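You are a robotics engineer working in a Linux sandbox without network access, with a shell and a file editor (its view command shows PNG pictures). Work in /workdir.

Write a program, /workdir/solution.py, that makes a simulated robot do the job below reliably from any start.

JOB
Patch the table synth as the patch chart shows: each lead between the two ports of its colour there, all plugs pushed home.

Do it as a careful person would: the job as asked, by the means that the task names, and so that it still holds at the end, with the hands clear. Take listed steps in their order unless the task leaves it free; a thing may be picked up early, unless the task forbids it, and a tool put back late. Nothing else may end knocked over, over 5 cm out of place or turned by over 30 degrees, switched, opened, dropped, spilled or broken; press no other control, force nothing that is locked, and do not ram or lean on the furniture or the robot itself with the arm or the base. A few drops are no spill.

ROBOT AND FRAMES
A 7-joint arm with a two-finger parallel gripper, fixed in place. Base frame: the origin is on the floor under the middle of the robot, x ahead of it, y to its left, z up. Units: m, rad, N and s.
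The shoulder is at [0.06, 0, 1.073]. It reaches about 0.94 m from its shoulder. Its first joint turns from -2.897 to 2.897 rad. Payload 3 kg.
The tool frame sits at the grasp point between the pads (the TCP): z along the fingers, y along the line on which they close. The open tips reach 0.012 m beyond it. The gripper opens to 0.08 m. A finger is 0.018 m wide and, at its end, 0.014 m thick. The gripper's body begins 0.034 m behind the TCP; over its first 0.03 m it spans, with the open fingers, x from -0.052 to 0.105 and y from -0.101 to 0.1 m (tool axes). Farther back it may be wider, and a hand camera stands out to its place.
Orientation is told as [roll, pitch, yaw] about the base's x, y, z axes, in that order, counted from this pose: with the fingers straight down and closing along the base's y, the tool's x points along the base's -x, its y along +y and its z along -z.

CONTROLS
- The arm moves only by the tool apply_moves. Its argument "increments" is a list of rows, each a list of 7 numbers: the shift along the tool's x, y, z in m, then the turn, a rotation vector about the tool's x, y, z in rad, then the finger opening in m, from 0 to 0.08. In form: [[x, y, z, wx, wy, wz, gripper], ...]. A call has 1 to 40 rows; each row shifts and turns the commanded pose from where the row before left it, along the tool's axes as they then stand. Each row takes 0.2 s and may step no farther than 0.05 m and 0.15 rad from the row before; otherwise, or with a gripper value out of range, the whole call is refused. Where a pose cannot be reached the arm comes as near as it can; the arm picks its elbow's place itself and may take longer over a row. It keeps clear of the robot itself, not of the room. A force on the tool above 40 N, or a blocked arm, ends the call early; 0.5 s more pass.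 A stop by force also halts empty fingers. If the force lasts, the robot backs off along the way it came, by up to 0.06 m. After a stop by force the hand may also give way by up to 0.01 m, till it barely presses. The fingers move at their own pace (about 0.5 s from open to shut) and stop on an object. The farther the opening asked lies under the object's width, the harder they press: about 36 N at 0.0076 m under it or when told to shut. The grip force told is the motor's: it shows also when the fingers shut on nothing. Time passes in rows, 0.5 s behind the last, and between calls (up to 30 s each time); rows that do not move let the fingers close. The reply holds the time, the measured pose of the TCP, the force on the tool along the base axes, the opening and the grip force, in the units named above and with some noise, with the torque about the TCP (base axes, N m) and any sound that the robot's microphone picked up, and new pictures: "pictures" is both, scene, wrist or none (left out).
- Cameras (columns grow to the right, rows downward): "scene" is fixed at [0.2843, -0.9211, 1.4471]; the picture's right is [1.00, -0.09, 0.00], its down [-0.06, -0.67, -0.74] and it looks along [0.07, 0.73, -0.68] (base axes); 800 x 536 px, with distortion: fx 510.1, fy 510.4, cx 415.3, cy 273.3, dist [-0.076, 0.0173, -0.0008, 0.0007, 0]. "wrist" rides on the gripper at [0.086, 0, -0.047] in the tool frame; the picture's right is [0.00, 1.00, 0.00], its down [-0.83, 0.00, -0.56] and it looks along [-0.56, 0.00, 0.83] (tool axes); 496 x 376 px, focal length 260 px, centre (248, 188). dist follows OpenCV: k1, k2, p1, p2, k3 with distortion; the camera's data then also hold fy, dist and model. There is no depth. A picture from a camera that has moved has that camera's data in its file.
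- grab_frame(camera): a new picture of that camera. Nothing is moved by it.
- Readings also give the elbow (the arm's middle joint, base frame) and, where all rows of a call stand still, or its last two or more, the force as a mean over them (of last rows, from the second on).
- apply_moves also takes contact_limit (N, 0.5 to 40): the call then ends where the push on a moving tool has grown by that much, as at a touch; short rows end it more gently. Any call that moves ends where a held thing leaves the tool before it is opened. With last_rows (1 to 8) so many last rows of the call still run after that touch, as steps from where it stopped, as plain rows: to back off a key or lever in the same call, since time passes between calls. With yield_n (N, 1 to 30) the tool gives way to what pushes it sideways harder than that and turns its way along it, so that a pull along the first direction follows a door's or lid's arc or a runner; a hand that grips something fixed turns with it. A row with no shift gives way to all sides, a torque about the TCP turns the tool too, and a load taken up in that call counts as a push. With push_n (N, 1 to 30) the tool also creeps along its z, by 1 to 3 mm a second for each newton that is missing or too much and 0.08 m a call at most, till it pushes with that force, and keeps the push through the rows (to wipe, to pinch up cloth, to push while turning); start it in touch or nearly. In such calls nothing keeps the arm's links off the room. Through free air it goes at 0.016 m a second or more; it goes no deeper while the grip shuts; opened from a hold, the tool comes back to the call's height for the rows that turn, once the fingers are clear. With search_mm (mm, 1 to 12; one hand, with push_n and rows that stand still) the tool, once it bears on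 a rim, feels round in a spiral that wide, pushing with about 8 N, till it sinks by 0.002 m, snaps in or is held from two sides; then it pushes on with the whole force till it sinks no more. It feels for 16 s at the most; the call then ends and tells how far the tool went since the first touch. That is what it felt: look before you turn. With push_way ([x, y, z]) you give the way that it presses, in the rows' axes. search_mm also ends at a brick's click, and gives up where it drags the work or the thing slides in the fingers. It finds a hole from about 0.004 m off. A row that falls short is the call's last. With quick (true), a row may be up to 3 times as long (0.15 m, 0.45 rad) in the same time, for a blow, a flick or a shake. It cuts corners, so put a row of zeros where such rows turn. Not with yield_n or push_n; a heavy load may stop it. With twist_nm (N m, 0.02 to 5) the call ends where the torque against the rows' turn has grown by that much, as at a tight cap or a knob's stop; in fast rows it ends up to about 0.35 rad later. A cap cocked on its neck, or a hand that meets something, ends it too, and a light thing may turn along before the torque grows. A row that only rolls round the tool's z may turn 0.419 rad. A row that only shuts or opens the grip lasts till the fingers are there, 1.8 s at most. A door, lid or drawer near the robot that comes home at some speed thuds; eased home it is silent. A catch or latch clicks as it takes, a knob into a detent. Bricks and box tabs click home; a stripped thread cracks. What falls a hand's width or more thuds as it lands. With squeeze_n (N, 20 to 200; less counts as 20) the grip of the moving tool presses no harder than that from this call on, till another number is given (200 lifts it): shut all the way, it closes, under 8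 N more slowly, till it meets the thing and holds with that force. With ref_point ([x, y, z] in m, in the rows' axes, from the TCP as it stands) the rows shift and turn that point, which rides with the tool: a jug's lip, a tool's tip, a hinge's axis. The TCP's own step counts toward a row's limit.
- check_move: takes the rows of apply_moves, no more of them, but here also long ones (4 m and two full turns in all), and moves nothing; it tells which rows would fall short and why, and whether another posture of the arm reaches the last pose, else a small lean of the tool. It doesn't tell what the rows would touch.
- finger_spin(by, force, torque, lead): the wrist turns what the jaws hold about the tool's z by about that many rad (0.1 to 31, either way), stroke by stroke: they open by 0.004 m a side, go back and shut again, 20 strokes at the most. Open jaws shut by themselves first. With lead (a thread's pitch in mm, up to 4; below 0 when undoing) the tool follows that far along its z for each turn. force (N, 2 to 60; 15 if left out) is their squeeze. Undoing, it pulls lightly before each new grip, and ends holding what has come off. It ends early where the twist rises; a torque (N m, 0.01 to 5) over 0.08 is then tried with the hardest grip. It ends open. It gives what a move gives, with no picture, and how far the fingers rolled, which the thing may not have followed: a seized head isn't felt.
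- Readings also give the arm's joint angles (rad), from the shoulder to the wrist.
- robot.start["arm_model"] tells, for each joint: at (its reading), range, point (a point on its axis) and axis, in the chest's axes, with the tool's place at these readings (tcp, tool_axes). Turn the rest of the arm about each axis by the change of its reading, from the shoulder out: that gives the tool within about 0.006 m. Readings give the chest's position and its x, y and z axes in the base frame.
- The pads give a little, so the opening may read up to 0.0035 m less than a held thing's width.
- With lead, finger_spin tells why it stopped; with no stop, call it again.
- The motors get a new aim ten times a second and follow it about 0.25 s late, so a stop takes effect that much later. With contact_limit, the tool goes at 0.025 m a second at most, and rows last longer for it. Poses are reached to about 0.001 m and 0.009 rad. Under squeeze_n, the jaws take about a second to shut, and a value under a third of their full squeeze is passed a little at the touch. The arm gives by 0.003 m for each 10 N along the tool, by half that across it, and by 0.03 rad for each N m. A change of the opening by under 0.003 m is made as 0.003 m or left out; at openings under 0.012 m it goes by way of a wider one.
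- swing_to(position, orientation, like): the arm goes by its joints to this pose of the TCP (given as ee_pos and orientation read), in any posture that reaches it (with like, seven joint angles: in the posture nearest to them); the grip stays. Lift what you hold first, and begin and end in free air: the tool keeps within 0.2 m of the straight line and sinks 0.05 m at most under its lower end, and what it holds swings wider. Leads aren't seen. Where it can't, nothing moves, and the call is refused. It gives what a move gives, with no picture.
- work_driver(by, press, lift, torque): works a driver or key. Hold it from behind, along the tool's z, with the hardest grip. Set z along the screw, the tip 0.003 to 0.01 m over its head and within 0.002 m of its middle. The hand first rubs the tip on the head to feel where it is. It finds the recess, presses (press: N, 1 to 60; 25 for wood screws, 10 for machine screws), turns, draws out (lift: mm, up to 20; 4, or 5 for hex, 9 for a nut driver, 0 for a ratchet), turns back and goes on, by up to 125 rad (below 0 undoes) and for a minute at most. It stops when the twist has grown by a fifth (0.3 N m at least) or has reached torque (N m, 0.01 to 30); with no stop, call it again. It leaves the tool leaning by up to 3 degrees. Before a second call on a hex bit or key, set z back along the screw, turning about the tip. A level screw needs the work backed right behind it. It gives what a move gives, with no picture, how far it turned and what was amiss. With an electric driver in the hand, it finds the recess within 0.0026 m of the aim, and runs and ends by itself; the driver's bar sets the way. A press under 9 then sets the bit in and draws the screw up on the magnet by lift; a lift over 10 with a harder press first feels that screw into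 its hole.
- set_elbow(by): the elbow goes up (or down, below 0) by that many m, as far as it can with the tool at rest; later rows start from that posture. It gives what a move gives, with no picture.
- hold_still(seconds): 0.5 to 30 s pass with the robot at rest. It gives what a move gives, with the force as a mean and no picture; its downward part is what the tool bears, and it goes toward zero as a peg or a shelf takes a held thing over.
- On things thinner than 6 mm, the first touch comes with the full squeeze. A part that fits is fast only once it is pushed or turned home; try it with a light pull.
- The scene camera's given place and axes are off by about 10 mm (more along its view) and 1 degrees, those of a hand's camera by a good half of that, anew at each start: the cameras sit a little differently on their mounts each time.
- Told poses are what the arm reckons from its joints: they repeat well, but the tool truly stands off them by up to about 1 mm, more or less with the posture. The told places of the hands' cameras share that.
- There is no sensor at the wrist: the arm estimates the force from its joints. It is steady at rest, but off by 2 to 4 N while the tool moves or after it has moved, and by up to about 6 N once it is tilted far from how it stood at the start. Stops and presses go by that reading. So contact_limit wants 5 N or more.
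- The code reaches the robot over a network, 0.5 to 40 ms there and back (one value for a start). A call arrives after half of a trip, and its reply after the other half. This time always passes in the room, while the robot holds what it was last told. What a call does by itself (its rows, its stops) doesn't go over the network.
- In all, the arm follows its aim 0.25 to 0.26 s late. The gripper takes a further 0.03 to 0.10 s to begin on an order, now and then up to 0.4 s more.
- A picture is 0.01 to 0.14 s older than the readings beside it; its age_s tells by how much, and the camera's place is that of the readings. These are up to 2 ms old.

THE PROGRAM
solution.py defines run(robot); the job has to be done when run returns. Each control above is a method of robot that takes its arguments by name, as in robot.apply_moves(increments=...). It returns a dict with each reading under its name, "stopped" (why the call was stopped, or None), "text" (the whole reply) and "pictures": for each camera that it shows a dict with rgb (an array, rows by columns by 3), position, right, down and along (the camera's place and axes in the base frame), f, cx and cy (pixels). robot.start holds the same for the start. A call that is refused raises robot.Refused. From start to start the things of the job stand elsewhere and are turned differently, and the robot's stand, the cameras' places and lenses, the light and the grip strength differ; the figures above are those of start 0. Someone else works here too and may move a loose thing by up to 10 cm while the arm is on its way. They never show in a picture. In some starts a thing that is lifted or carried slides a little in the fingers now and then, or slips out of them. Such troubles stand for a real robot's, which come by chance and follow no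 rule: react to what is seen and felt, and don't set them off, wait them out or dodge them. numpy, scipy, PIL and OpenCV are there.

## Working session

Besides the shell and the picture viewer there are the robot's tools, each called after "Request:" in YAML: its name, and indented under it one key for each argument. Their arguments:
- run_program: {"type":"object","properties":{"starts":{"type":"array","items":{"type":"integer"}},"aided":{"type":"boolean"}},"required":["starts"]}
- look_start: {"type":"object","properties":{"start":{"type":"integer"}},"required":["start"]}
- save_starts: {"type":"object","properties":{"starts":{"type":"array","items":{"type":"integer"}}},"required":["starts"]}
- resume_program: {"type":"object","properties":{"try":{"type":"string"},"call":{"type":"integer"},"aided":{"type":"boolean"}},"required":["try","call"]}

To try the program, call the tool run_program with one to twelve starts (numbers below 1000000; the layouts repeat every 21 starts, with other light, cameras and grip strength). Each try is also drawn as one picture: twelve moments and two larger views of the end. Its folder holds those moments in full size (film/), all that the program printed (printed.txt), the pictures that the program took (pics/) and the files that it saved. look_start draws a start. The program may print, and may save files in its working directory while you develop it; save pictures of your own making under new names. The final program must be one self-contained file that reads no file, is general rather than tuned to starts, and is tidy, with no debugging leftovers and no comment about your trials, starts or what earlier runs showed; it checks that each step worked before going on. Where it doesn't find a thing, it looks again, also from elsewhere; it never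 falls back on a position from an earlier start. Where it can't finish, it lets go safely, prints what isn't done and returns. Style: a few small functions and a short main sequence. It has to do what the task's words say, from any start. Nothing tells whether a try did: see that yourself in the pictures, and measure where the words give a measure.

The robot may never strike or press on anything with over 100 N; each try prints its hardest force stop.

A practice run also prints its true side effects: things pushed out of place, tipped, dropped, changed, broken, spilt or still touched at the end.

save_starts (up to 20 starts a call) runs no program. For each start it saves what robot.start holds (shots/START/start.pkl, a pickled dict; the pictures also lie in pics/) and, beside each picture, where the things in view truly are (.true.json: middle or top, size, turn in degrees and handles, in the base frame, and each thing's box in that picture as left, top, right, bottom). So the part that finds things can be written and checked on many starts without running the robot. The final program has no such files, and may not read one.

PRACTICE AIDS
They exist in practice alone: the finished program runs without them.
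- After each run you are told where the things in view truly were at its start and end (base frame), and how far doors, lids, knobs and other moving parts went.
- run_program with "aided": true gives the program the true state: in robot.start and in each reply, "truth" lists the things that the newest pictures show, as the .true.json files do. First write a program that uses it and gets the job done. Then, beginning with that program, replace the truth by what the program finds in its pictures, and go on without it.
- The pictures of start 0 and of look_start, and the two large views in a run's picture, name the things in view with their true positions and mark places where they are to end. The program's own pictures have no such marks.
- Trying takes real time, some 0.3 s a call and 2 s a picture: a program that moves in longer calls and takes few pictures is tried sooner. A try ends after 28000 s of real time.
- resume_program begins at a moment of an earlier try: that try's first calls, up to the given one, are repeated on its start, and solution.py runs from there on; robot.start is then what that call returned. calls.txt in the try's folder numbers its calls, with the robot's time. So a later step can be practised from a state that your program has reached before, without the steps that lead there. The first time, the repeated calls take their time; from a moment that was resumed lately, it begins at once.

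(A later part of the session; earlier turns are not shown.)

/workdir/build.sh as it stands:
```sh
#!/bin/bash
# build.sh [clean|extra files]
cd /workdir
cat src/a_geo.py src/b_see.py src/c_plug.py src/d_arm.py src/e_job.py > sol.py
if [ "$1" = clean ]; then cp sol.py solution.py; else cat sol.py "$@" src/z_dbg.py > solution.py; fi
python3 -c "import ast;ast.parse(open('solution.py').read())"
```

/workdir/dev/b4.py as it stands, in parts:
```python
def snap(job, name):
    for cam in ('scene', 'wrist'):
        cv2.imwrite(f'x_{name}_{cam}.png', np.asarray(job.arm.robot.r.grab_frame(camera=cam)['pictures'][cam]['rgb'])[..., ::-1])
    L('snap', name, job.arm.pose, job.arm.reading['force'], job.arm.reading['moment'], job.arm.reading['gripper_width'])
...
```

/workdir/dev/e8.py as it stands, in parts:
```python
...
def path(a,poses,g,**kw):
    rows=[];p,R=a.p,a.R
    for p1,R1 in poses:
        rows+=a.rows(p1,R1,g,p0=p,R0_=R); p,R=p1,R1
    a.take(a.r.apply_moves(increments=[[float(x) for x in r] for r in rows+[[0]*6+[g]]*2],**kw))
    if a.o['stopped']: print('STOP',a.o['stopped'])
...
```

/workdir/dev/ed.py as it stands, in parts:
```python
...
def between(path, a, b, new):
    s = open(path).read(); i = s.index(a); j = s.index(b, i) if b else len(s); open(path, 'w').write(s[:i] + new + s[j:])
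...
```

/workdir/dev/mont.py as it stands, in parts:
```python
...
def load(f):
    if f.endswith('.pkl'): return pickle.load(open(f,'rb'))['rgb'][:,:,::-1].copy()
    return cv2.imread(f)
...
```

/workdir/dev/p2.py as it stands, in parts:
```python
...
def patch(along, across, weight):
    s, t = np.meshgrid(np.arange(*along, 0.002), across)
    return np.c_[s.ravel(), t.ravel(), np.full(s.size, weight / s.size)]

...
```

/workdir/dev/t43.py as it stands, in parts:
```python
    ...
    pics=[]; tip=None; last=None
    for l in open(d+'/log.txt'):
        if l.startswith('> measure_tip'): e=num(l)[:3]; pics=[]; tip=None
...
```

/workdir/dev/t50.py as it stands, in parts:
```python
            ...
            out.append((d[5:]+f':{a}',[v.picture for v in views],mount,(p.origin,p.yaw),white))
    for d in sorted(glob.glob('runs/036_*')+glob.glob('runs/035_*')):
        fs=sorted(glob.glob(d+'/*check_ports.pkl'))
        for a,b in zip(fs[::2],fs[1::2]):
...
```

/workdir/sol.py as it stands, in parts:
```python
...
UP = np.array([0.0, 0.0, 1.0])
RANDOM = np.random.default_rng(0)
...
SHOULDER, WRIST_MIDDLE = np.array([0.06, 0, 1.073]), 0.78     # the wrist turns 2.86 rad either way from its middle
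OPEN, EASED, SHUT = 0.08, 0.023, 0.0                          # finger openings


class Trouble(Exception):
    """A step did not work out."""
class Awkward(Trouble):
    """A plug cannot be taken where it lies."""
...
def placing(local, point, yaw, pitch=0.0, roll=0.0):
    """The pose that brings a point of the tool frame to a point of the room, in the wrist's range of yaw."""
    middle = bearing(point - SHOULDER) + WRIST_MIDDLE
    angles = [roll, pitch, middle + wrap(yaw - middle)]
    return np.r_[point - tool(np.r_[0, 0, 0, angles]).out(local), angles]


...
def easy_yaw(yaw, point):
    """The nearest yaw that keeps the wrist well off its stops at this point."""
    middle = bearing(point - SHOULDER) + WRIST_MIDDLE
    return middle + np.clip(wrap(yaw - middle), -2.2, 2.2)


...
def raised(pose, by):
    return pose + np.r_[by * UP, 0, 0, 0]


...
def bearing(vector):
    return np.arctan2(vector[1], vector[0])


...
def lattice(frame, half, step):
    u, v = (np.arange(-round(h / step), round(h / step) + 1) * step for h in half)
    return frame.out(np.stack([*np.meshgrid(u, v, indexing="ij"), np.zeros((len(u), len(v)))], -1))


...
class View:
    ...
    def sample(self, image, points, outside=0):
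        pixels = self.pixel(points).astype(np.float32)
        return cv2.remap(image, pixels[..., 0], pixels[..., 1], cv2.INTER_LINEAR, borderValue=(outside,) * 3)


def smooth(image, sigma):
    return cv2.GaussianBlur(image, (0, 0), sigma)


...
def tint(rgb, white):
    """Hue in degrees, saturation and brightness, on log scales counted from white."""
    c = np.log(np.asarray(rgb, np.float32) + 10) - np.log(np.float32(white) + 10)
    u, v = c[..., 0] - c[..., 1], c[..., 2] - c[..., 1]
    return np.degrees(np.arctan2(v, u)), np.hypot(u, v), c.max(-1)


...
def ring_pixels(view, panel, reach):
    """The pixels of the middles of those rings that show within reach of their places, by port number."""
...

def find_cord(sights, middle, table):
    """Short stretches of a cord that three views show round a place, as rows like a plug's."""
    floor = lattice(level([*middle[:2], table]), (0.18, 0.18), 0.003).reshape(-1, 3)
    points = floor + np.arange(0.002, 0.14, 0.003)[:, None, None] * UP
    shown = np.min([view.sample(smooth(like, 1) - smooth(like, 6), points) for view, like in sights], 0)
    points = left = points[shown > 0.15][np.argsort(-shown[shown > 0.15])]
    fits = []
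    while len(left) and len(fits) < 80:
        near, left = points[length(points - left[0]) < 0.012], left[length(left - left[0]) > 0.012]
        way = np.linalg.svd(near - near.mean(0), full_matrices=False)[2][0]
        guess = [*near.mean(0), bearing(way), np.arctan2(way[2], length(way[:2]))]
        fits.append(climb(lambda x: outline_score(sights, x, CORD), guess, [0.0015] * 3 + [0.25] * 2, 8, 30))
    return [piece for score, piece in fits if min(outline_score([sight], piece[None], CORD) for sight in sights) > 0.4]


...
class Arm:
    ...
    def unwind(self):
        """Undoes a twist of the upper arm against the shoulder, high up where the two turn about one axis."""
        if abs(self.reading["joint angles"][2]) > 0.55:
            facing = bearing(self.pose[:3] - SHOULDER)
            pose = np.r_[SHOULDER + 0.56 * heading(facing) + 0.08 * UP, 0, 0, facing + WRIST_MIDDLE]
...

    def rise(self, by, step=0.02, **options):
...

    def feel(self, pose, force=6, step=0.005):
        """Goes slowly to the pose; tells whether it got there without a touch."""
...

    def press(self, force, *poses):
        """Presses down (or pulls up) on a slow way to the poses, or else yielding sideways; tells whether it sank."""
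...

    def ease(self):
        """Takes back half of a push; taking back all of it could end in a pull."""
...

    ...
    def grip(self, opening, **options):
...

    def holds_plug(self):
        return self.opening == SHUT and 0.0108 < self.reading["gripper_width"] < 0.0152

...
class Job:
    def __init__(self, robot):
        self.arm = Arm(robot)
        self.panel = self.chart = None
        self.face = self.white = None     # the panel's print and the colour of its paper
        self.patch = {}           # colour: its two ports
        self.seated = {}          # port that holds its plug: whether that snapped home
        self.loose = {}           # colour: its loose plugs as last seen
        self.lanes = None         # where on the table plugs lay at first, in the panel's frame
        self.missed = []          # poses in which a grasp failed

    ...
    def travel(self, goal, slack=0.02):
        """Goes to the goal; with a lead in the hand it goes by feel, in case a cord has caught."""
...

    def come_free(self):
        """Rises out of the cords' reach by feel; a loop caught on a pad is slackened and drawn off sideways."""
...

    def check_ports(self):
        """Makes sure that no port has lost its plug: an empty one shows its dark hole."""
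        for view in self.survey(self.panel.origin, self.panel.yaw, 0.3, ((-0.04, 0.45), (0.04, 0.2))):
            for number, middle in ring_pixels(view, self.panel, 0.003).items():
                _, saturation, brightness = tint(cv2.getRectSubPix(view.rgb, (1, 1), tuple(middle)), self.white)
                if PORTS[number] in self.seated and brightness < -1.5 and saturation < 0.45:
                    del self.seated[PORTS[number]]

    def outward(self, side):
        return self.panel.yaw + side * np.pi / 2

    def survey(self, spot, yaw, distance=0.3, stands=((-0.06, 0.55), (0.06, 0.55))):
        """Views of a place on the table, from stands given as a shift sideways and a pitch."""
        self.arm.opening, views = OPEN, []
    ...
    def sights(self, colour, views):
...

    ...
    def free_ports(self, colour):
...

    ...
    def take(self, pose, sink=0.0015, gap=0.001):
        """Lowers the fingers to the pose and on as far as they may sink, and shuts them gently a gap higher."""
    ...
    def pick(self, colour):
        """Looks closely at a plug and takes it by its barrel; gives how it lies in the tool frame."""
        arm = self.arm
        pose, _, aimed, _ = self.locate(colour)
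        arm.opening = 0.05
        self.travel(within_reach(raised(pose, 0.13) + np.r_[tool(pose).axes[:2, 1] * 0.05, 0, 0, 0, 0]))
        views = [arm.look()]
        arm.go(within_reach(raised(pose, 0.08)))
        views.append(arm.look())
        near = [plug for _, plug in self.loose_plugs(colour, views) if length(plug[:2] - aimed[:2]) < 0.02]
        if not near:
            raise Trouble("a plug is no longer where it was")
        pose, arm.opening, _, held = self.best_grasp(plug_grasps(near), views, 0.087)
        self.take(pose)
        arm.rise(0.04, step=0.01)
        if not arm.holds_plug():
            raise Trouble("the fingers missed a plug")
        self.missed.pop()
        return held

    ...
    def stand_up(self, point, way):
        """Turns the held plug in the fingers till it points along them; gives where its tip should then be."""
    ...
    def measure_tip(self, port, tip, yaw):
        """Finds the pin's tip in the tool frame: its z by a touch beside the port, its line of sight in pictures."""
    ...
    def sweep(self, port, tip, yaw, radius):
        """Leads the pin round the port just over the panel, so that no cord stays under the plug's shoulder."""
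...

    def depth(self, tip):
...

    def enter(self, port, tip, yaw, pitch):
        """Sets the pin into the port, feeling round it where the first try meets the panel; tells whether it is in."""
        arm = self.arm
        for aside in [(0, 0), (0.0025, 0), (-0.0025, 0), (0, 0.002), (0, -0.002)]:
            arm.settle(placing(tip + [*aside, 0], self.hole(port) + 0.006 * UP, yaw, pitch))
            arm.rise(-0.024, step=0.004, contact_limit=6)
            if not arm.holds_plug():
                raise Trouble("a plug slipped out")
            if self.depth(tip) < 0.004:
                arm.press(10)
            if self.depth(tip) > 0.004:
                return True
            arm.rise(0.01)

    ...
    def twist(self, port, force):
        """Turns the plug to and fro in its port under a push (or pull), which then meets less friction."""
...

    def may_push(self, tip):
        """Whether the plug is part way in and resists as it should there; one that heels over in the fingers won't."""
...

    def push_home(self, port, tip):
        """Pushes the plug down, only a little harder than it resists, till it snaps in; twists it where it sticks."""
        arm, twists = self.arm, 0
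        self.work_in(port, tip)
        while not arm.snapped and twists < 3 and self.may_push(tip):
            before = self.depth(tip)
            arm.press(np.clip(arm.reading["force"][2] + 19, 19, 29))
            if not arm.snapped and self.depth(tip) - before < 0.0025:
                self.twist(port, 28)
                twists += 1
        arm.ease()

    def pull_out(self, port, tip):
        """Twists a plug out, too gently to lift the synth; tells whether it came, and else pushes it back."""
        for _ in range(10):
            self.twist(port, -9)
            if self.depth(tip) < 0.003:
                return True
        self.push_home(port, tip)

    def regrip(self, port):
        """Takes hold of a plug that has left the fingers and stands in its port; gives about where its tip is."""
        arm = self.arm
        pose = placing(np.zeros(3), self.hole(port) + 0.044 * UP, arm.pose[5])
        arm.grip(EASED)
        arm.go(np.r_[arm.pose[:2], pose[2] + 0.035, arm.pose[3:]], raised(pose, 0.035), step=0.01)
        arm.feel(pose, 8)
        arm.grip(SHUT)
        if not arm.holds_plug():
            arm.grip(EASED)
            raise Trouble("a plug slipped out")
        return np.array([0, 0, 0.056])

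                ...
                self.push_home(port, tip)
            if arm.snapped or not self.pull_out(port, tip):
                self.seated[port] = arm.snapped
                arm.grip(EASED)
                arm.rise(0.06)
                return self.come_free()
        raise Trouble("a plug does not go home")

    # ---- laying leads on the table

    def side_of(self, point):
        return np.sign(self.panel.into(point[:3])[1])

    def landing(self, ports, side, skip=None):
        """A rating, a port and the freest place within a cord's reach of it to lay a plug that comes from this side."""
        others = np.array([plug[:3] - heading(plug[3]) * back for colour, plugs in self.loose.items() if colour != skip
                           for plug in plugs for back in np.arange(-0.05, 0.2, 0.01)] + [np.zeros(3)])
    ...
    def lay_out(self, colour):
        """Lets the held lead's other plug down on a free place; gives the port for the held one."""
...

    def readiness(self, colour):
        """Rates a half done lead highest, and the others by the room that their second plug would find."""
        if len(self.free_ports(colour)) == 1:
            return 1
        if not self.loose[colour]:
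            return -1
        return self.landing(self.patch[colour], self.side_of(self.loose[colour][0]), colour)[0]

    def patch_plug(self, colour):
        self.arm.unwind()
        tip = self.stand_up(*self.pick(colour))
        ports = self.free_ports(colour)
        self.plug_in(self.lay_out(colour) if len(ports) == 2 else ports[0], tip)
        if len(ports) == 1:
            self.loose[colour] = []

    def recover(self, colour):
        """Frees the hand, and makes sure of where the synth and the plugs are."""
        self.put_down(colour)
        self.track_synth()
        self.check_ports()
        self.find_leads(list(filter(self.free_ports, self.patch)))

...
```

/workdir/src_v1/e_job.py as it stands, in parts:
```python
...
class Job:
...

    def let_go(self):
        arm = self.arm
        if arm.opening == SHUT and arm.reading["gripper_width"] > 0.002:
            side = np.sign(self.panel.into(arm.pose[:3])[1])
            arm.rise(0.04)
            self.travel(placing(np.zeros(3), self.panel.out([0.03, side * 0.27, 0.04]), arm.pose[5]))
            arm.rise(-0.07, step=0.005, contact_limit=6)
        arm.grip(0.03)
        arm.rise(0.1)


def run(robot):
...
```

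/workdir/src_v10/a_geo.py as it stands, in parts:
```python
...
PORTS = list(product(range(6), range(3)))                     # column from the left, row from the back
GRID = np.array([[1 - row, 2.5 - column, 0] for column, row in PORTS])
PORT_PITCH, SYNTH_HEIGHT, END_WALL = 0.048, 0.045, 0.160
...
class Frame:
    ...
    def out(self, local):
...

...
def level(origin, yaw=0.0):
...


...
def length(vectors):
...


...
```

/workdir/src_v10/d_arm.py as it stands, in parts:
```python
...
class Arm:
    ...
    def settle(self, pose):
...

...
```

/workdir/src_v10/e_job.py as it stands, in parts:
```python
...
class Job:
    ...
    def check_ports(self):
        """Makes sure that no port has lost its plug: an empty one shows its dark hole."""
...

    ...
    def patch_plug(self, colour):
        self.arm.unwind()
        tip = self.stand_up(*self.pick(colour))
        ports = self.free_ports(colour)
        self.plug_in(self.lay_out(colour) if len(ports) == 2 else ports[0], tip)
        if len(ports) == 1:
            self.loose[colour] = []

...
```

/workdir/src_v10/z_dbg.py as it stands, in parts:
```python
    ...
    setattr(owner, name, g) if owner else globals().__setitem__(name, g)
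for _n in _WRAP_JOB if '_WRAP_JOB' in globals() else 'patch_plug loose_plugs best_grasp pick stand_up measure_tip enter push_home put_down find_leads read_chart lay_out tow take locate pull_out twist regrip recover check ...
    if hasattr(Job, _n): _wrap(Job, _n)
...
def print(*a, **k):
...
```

View /workdir/v/a.png

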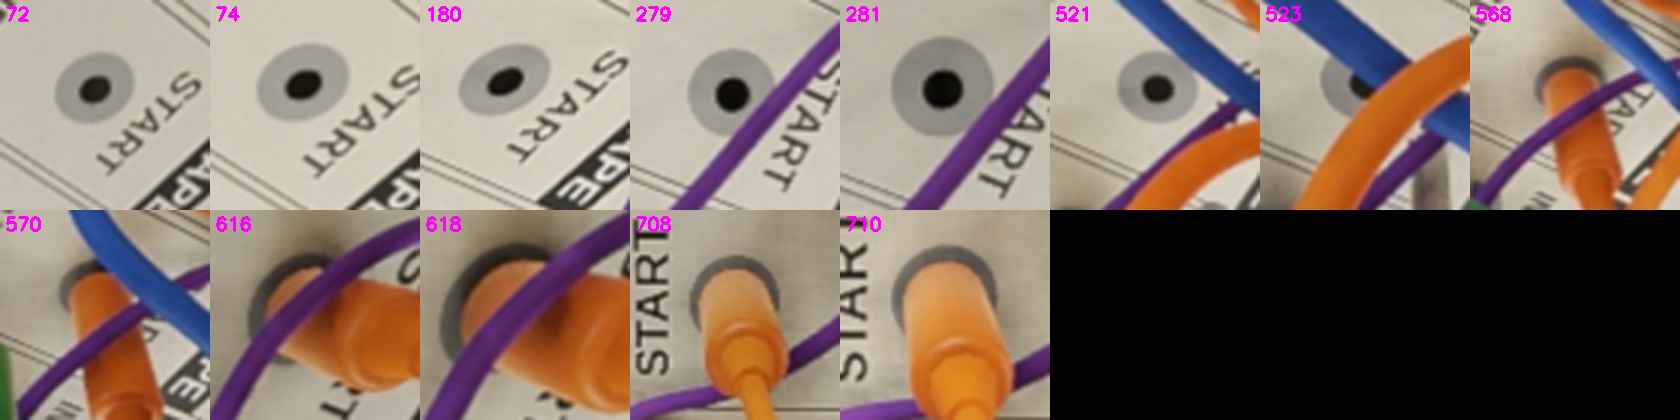

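```bash
cd /workdir && python3 - <<'E'
import glob,pickle,re,numpy as np,sys
sys.path.insert(0,'.'); from sol import *
rows=[]
for d in sorted(glob.glob('runs/035_*')+glob.glob('runs/032_*')):
    fs=sorted(glob.glob(d+'/*check_ports.pkl'))
    if not fs: continue
    p=pickle.load(open(fs[-1],'rb'))
    if not p['truth']: continue
    panel=level(*p['panel']); C=np.array([t['centre'] for t in p['truth'] if 'plug' in t['name']])
    port=None; F={}
    for l in open(d+'/log.txt'):
        m=re.match(r'> push_home \[\[(\d), (\d)\]',l)
        if m: port=(int(m[1]),int(m[2]))
        if ' snap ' in l: F[port]=(float(re.search(r"F \[.*?, .*?, (.*?)\]",l)[1]), (re.search(r"push_n': ([\d.]+)",l) or [0,0])[1], 'stop' if 'stopped' in l else '')
    for port,f in F.items():
        h=panel.out(GRID[PORTS.index(port)]*PORT_PITCH); i=length(C-h).argmin()
        if length(C[i]-h)<0.015: rows.append((C[i][2],*f))
rows.sort(); print(len(rows)); print(np.percentile([r[0] for r in rows],[0,5,25,50,75,95,100])); print([(float(r[0]),*r[1:]) for r in rows[-25:]])
for lo,hi in((-9,5),(5,12),(12,18),(18,25),(25,50)): z=[r[0] for r in rows if lo<=r[1]<hi]; print(lo,hi,len(z),np.mean(z).round(5),max(z))
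E
```

```text
170
[0.781 0.781 0.781 0.781 0.781 0.782 0.782]
[(0.781, 29.5, '29.0', ''), (0.781, 29.5, '29.0', ''), (0.781, 29.8, '29.0', ''), (0.781, 30.1, '29.0', ''), (0.781, 30.3, '29.0', ''), (0.781, 30.5, '29.0', ''), (0.782, 7.1, '29.0', 'stop'), (0.782, 9.9, '24.0', ''), (0.782, 10.5, '23.2', ''), (0.782, 10.7, '22.1', ''), (0.782, 11.4, '24.4', ''), (0.782, 12.5, '26.8', ''), (0.782, 13.7, '29.0', ''), (0.782, 14.7, '26.0', ''), (0.782, 14.7, '29.0', ''), (0.782, 15.5, '29.0', ''), (0.782, 15.8, '29.0', ''), (0.782, 16.8, '29.0', ''), (0.782, 17.8, '29.0', ''), (0.782, 18.1, '29.0', ''), (0.782, 20.3, '29.0', ''), (0.782, 23.4, '29.0', ''), (0.782, 24.1, '29.0', ''), (0.782, 25.3, '29.0', ''), (0.782, 26.5, '29.0', '')]
-9 5 11 0.781 0.781
5 12 8 0.78162 0.782
12 18 21 0.78138 0.782
18 25 56 0.78107 0.782
25 50 74 0.78103 0.782
```

```bash
cd /workdir && python3 - <<'E'
import sys; sys.path.insert(0,'dev'); from ed import *
sub(e,'''        self.loose = {}           # colour''','''        self.proud = set()        # ports in which a plug seems to have been left part way
        self.loose = {}           # colour''')
between(e,'    def check_ports(self):','    def outward(self, side):','''    def check_ports(self):
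        """Looks which ports are empty, showing their dark hole, and in which a plug stands that was not pushed home."""
        views, empty = self.survey(self.panel.origin, self.panel.yaw, 0.3, ((-0.04, 0.45), (0.04, 0.2))), set()
        for view in views:
            for number, middle in ring_pixels(view, self.panel, 0.003).items():
                _, saturation, brightness = tint(cv2.getRectSubPix(view.rgb, (1, 1), tuple(middle)), self.white)
                if brightness < -1.5 and saturation < 0.45:
                    empty.add(PORTS[number])
        self.seated = {port: snapped for port, snapped in self.seated.items() if port not in empty}
        self.proud = {port for colour in self.patch for port in self.free_ports(colour)
                      if port not in empty and barrel_shows(self.sights(colour, views), self.hole(port) + 0.033 * UP)}

''')
sub(c,'''def find_cord(sights''','''def barrel_shows(sights, point):
    """Whether something as thick as a barrel shows near this point in every view."""
    near = lattice(level(point), (0.006, 0.006), 0.002)
    return np.min([view.sample(smooth(like, 2.5), near) for view, like in sights], 0).max() > 0.5


def find_cord(sights''')
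sub(e,'''        self.take(pose)
        arm.rise(0.04, step=0.01)
''','''        self.take(pose)
        if arm.reading["gripper_width"] > PLUG_GRIP[1]:
            arm.grip(EASED)
            raise Awkward("a cord lies against a plug")
        arm.rise(0.04, step=0.01)
''')
sub(d,'0.0108 < self.reading["gripper_width"] < 0.0152','PLUG_GRIP[0] < self.reading["gripper_width"] < PLUG_GRIP[1]')
sub(g,'''# finger openings
''','''# finger openings
PLUG_GRIP = 0.0108, 0.0152                                    # what the opening reads on a barrel: least, most
''')
sub(e,'''            if not arm.holds_plug():
                raise Trouble("a plug slipped out")
            if self.depth(tip) < 0.004:''','''            self.check_hold()
            if self.depth(tip) < 0.004:''')
sub(e,'''    def enter(self, port''','''    def let_go(self):
        self.arm.grip(EASED)
        self.arm.rise(0.06)
        self.come_free()

    def check_hold(self):
        if not self.arm.holds_plug() and not self.arm.snapped:
            self.let_go()
            raise Trouble("a plug slipped out at its port")

    def enter(self, port''')
sub(e,'''                twists += 1
        arm.ease()
''','''                twists += 1
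        if arm.snapped and arm.reading["force"][2] < 18 and self.may_push(tip):
            arm.press(np.clip(arm.reading["force"][2] + 12, 12, 24))
        arm.ease()
        self.check_hold()
''')
sub(e,'''            self.twist(port, -9)
''','''            self.twist(port, -9)
            self.check_hold()
''')
between(e,'    def regrip(self, port):','    # ---- laying leads','''    def seat(self, port, tip):
        """Pushes an entered plug home and lets go; tells whether it stays, as it is drawn out if it does not snap."""
        self.push_home(port, tip)
        if self.arm.snapped or not self.pull_out(port, tip):
            self.seated[port] = self.arm.snapped
            self.let_go()
        return port in self.seated

    def plug_in(self, port, expected):
        yaw = easy_yaw(self.arm.pose[5], self.hole(port))
        for radius in (0.011, 0.02, 0.026, 0.026):
            tip = self.measure_tip(port, expected, yaw)
            self.sweep(port, tip, yaw, radius)
            pitch = np.clip((expected[0] - tip[0]) / tip[2], -0.15, 0.15)
            if self.enter(port, tip, yaw, pitch) and self.seat(port, tip):
                return
        raise Trouble("a plug does not go home")

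    def retake(self, port):
        """Feels for a plug that stands part way in its port and finishes it; tells whether there was one."""
        arm, hole, tip = self.arm, self.hole(port), np.array([0, 0, 0.056])
        pose = placing(np.zeros(3), hole, bearing(hole - SHOULDER) + RANDOM.uniform(-1.5, 1.5))
        self.proud.remove(port)
        self.travel(raised(pose, 0.1))
        for height in (0.044, 0.032):
            arm.grip(0.03)
            arm.feel(raised(pose, height), 8)
            arm.grip(SHUT, squeeze_n=200)
            if arm.holds_plug():
                if not self.seat(port, tip):
                    self.plug_in(port, tip)
                return True
        self.let_go()

''')
between(e,'    def readiness(self, colour):','    def recover(self','''    def readiness(self, colour):
        """Rates a lead that is under way highest, and the others by the room that their second plug would find."""
        if self.proud & set(self.patch[colour]):
            return 2
        if len(self.free_ports(colour)) == 1:
            return 1
        if not self.loose[colour]:
            return -1
        return self.landing(self.patch[colour], self.side_of(self.loose[colour][0]), colour)[0]

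    def patch_plug(self, colour):
        self.arm.unwind()
        self.arm.snapped, ports = False, self.free_ports(colour)
        if not any(self.retake(port) for port in ports if port in self.proud):
            tip = self.stand_up(*self.pick(colour))
            self.plug_in(self.lay_out(colour) if len(ports) == 2 else ports[0], tip)
        if len(ports) == 1:
            self.loose[colour] = []

''')
sub('src/z_dbg.py','twist regrip','twist retake')
E
./build.sh clean; awk 'length>120' sol.py; grep -n "snap" sol.py; grep -h "snap" runs/03[256]*/log.txt | grep -v push_n | cut -c1-200 | head; grep -h "heard\|thud\|click" runs/03[256]*/log.txt | cut -c1-150 | head -5
```

```text
4:into its port till it snaps. A pose is [x, y, z, roll, pitch, yaw]; the panel's x points away from the
498:        self.robot, self.opening, self.mount, self.snapped = robot, OPEN, np.zeros(6), False
503:        self.snapped |= "snap" in str(reading.get("heard"))
670:        self.seated = {}          # port that holds its plug: whether that snapped home
804:        self.seated = {port: snapped for port, snapped in self.seated.items() if port not in empty}
1025:        if not self.arm.holds_plug() and not self.arm.snapped:
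1063:        """Pushes the plug down, only a little harder than it resists, till it snaps in; twists it where it sticks."""
1066:        while not arm.snapped and twists < 3 and self.may_push(tip):
1069:            if not arm.snapped and self.depth(tip) - before < 0.0025:
1072:        if arm.snapped and arm.reading["force"][2] < 18 and self.may_push(tip):
1087:        """Pushes an entered plug home and lets go; tells whether it stays, as it is drawn out if it does not snap."""
1089:        if self.arm.snapped or not self.pull_out(port, tip):
1090:            self.seated[port] = self.arm.snapped
1222:        self.arm.snapped, ports = False, self.free_ports(colour)
   453 {'contact_limit': 12} [0.3965, 0.0216, 1.2787] [-0.005, 0.0, 1.526] F [-0.3, -0.8, -4.2] 0.0129 thud None
```

```bash
cd /workdir && python3 - <<'E'
import sys; sys.path.insert(0,'dev'); from ed import *
sub(e,"        self.arm.snapped, ports = False, self.free_ports(colour)\n","        ports = self.free_ports(colour)\n")
sub(e,'''        yaw = easy_yaw(self.arm.pose[5], self.hole(port))
        for radius''','''        """Brings the upright plug to its port and plugs it in, in a few tries if need be."""
        self.arm.snapped, yaw = False, easy_yaw(self.arm.pose[5], self.hole(port))
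        for radius''')
between(e,'    def retake(self, port):','    # ---- laying leads','''    def retake(self, port):
        """Feels for a plug that stands part way in its port and finishes it; tells whether there was one."""
        arm, hole, tip = self.arm, self.hole(port), np.array([0, 0, 0.056])
        pose = placing(tip, hole - 0.012 * UP, bearing(hole - SHOULDER) + RANDOM.uniform(-1.5, 1.5))
        self.proud.remove(port)
        arm.snapped, arm.opening = False, 0.03
        self.travel(raised(pose, 0.05))
        arm.feel(pose, 8)
        arm.grip(SHUT, squeeze_n=200)
        if arm.reading["gripper_width"] < 0.005:
            self.let_go()
            return False
        if not self.seat(port, tip):
            self.plug_in(port, tip)
        return True

''')
E
cat > dev/xp.py <<'E'


_K = {'n': 0, 'retaking': False}
def _drop(s):
    s.arm.grip(EASED); s.check_hold()
_en, _wi, _rt, _nl = Job.enter, Job.work_in, Job.retake, Job.next_lead
def _en2(s, port, tip, yaw, pitch):
    _K['n'] += 1
    if _K['n'] % 3 == 1 and _K['n'] < 7:
        s.arm.settle(placing(tip, s.hole(port) + 0.006 * UP, yaw, pitch)); s.arm.rise(-0.009, step=0.004, contact_limit=6); _drop(s)
    r = _en(s, port, tip, yaw, pitch)
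    if _K['n'] % 3 == 2 and _K['n'] < 7: _drop(s)
    if _K['n'] % 3 == 0 and _K['n'] < 7: _wi(s, port, tip); _drop(s)
    return r
Job.enter = _en2
def _nl2(s, failures):
    if len(s.seated) >= 6: return None
    if len(s.seated) == 4 and s.free_ports('white') and failures['white'] < 3 and not s.proud: return 'white'
    return _nl(s, failures)
Job.next_lead = _nl2
E
./build.sh dev/xp.py
```

```text
(no output)
```

Request:
run_program:
  starts: [0,9,14,17]
  aided: true

```text
start 0: the program ran to its end; ended at 1115 s after 456 calls; force stops 0; side effects: none; picture: runs/043_start0/film.png
truly, at the start (base frame, m): red lead middle [0.458, 0.152, 0.733]; red plug middle [0.461, 0.03, 0.737], turned 19.0 degrees; red plug middle [0.497, 0.036, 0.737], turned 24.0 degrees; yellow lead middle [0.321, -0.586, 0.733]; yellow plug middle [0.312, -0.464, 0.737], turned 168.0 degrees; yellow plug middle [0.348, -0.466, 0.737], turned 45.0 degrees; orange lead middle [0.313, 0.221, 0.733]; orange plug middle [0.305, 0.098, 0.737], turned 174.0 degrees; orange plug middle [0.341, 0.101, 0.737], turned 150.0 degrees; purple lead middle [0.566, -0.544, 0.733]; purple plug middle [0.506, -0.437, 0.737], turned -167.0 degrees; purple plug middle [0.539, -0.424, 0.737], turned 70.0 degrees; blue lead middle [0.575, 0.206, 0.733]; blue plug middle [0.575, 0.083, 0.737], turned 25.0 degrees; blue plug middle [0.61, 0.088, 0.737], turned 175.0 degrees; green lead middle [0.414, 0.228, 0.735]
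truly, at the end (base frame, m): red lead middle [0.458, 0.152, 0.733]; red plug middle [0.461, 0.03, 0.737], turned 19.0 degrees; red plug middle [0.497, 0.036, 0.737], turned 20.0 degrees; yellow lead middle [0.321, -0.586, 0.733]; yellow plug middle [0.312, -0.464, 0.737], turned 168.0 degrees; yellow plug middle [0.348, -0.466, 0.737], turned 45.0 degrees; orange lead middle [0.313, 0.221, 0.733]; orange plug middle [0.305, 0.098, 0.737], turned 174.0 degrees; orange plug middle [0.341, 0.101, 0.737], turned 150.0 degrees; purple lead middle [0.383, -0.208, 0.83]; purple plug middle [0.419, -0.082, 0.781], turned -111.0 degrees; purple plug middle [0.431, -0.273, 0.781], turned -97.0 degrees; blue lead middle [0.457, -0.279, 0.839]; blue plug middle [0.479, -0.27, 0.781], turned 93.0 degrees; blue plug middle [0.425, -0.177, 0.781], turned 134.0 degrees; green lead middle [0.414, 0.228, 0.735]

start 9: the program ran to its end; ended at 1175 s after 477 calls; force stops 0; side effects: none; picture: runs/043_start9/film.png
truly, at the start (base frame, m): red lead middle [0.589, 0.48, 0.733]; red plug middle [0.569, 0.359, 0.737], turned 15.0 degrees; red plug middle [0.605, 0.358, 0.737], turned 13.0 degrees; yellow lead middle [0.385, -0.255, 0.733]; yellow plug middle [0.409, -0.134, 0.737], turned -1.0 degrees; yellow plug middle [0.443, -0.146, 0.737], turned -8.0 degrees; orange lead middle [0.422, 0.48, 0.733]; orange plug middle [0.418, 0.358, 0.737], turned 176.0 degrees; orange plug middle [0.454, 0.362, 0.737], turned 152.0 degrees; purple lead middle [0.635, -0.222, 0.733]; purple plug middle [0.616, -0.101, 0.737], turned 173.0 degrees; purple plug middle [0.652, -0.101, 0.737], turned 50.0 degrees; blue lead middle [0.666, 0.503, 0.733]; blue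 plug middle [0.659, 0.38, 0.737], turned 22.0 degrees; blue plug middle [0.695, 0.383, 0.737], turned 172.0 degrees; green lead middle [0.53, 0.526, 0.733]
truly, at the end (base frame, m): red lead middle [0.589, 0.48, 0.733]; red plug middle [0.569, 0.359, 0.737], turned 15.0 degrees; red plug middle [0.605, 0.358, 0.737], turned 13.0 degrees; yellow lead middle [0.385, -0.255, 0.733]; yellow plug middle [0.409, -0.134, 0.737], turned -1.0 degrees; yellow plug middle [0.443, -0.146, 0.737], turned -8.0 degrees; orange lead middle [0.422, 0.48, 0.733]; orange plug middle [0.418, 0.358, 0.737], turned 176.0 degrees; orange plug middle [0.454, 0.362, 0.737], turned 152.0 degrees; purple lead middle [0.588, 0.148, 0.812]; purple plug middle [0.549, 0.245, 0.781], turned -68.0 degrees; purple plug middle [0.534, 0.053, 0.781], turned -34.0 degrees; blue lead middle [0.612, 0.112, 0.817]; blue plug middle [0.582, 0.05, 0.781], turned 113.0 degrees; blue plug middle [0.542, 0.149, 0.781], turned 160.0 degrees; green lead middle [0.53, 0.526, 0.733]

start 14: the program ran to its end; ended at 1187 s after 487 calls; force stops 0; side effects: none; picture: runs/043_start14/film.png
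truly, at the start (base frame, m): red lead middle [0.479, 0.152, 0.733]; red plug middle [0.458, 0.032, 0.737], turned 15.0 degrees; red plug middle [0.494, 0.03, 0.737], turned 13.0 degrees; yellow lead middle [0.376, -0.62, 0.733]; yellow plug middle [0.333, -0.505, 0.737], turned -179.0 degrees; yellow plug middle [0.368, -0.497, 0.737], turned 55.0 degrees; orange lead middle [0.282, 0.151, 0.733]; orange plug middle [0.302, 0.03, 0.737], turned -164.0 degrees; orange plug middle [0.337, 0.042, 0.737], turned -165.0 degrees; purple lead middle [0.54, -0.561, 0.736]; purple plug middle [0.533, -0.438, 0.737], turned -175.0 degrees; purple plug middle [0.571, -0.447, 0.737], turned 162.0 degrees; blue lead middle [0.565, 0.134, 0.733]; blue plug middle [0.534, 0.015, 0.737], turned 10.0 degrees; blue plug middle [0.569, 0.011, 0.737], turned 160.0 degrees; green lead middle [0.422, 0.134, 0.733]
truly, at the end (base frame, m): red lead middle [0.479, 0.152, 0.733]; red plug middle [0.458, 0.032, 0.737], turned 0.0 degrees; red plug middle [0.494, 0.03, 0.737], turned 13.0 degrees; yellow lead middle [0.376, -0.62, 0.733]; yellow plug middle [0.333, -0.505, 0.737], turned -179.0 degrees; yellow plug middle [0.368, -0.497, 0.737], turned 75.0 degrees; orange lead middle [0.282, 0.151, 0.733]; orange plug middle [0.302, 0.03, 0.737], turned -165.0 degrees; orange plug middle [0.337, 0.042, 0.737], turned -165.0 degrees; purple lead middle [0.434, -0.217, 0.826]; purple plug middle [0.433, -0.281, 0.781], turned 114.0 degrees; purple plug middle [0.426, -0.089, 0.781], turned -138.0 degrees; blue lead middle [0.565, 0.134, 0.733]; blue plug middle [0.534, 0.015, 0.737], turned 10.0 degrees; blue plug middle [0.569, 0.011, 0.737], turned 160.0 degrees; green lead middle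 [0.489, -0.301, 0.816]

start 17: the program ran to its end; ended at 1139 s after 464 calls; force stops 0; side effects: none; picture: runs/043_start17/film.png
truly, at the start (base frame, m): red lead middle [0.467, 0.251, 0.733]; red plug middle [0.457, 0.129, 0.737], turned 20.0 degrees; red plug middle [0.493, 0.131, 0.737], turned 18.0 degrees; yellow lead middle [0.321, -0.483, 0.733]; yellow plug middle [0.303, -0.361, 0.737], turned 172.0 degrees; yellow plug middle [0.339, -0.361, 0.737], turned 49.0 degrees; orange lead middle [0.341, 0.256, 0.734]; orange plug middle [0.299, 0.139, 0.737], turned 118.0 degrees; orange plug middle [0.334, 0.135, 0.737], turned -175.0 degrees; purple lead middle [0.521, -0.5, 0.733]; purple plug middle [0.509, -0.377, 0.737], turned 169.0 degrees; purple plug middle [0.545, -0.379, 0.737], turned 46.0 degrees; blue lead middle [0.537, 0.275, 0.733]; blue plug middle [0.546, 0.152, 0.737], turned 29.0 degrees; blue plug middle [0.581, 0.16, 0.737], turned 179.0 degrees; green lead middle [0.376, 0.226, 0.734]
truly, at the end (base frame, m): red lead middle [0.467, 0.251, 0.733]; red plug middle [0.457, 0.129, 0.737], turned 20.0 degrees; red plug middle [0.493, 0.131, 0.737], turned 17.0 degrees; yellow lead middle [0.321, -0.483, 0.733]; yellow plug middle [0.303, -0.361, 0.737], turned 172.0 degrees; yellow plug middle [0.339, -0.361, 0.737], turned 49.0 degrees; orange lead middle [0.341, 0.256, 0.734]; orange plug middle [0.299, 0.139, 0.737], turned 118.0 degrees; orange plug middle [0.334, 0.135, 0.737], turned -175.0 degrees; purple lead middle [0.479, -0.129, 0.804]; purple plug middle [0.45, -0.03, 0.781], turned -101.0 degrees; purple plug middle [0.438, -0.222, 0.781], turned -12.0 degrees; blue lead middle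 [0.513, -0.164, 0.823]; blue plug middle [0.444, -0.126, 0.781], turned -52.0 degrees; blue plug middle [0.486, -0.225, 0.781], turned 83.0 degrees; green lead middle [0.376, 0.226, 0.734]
```

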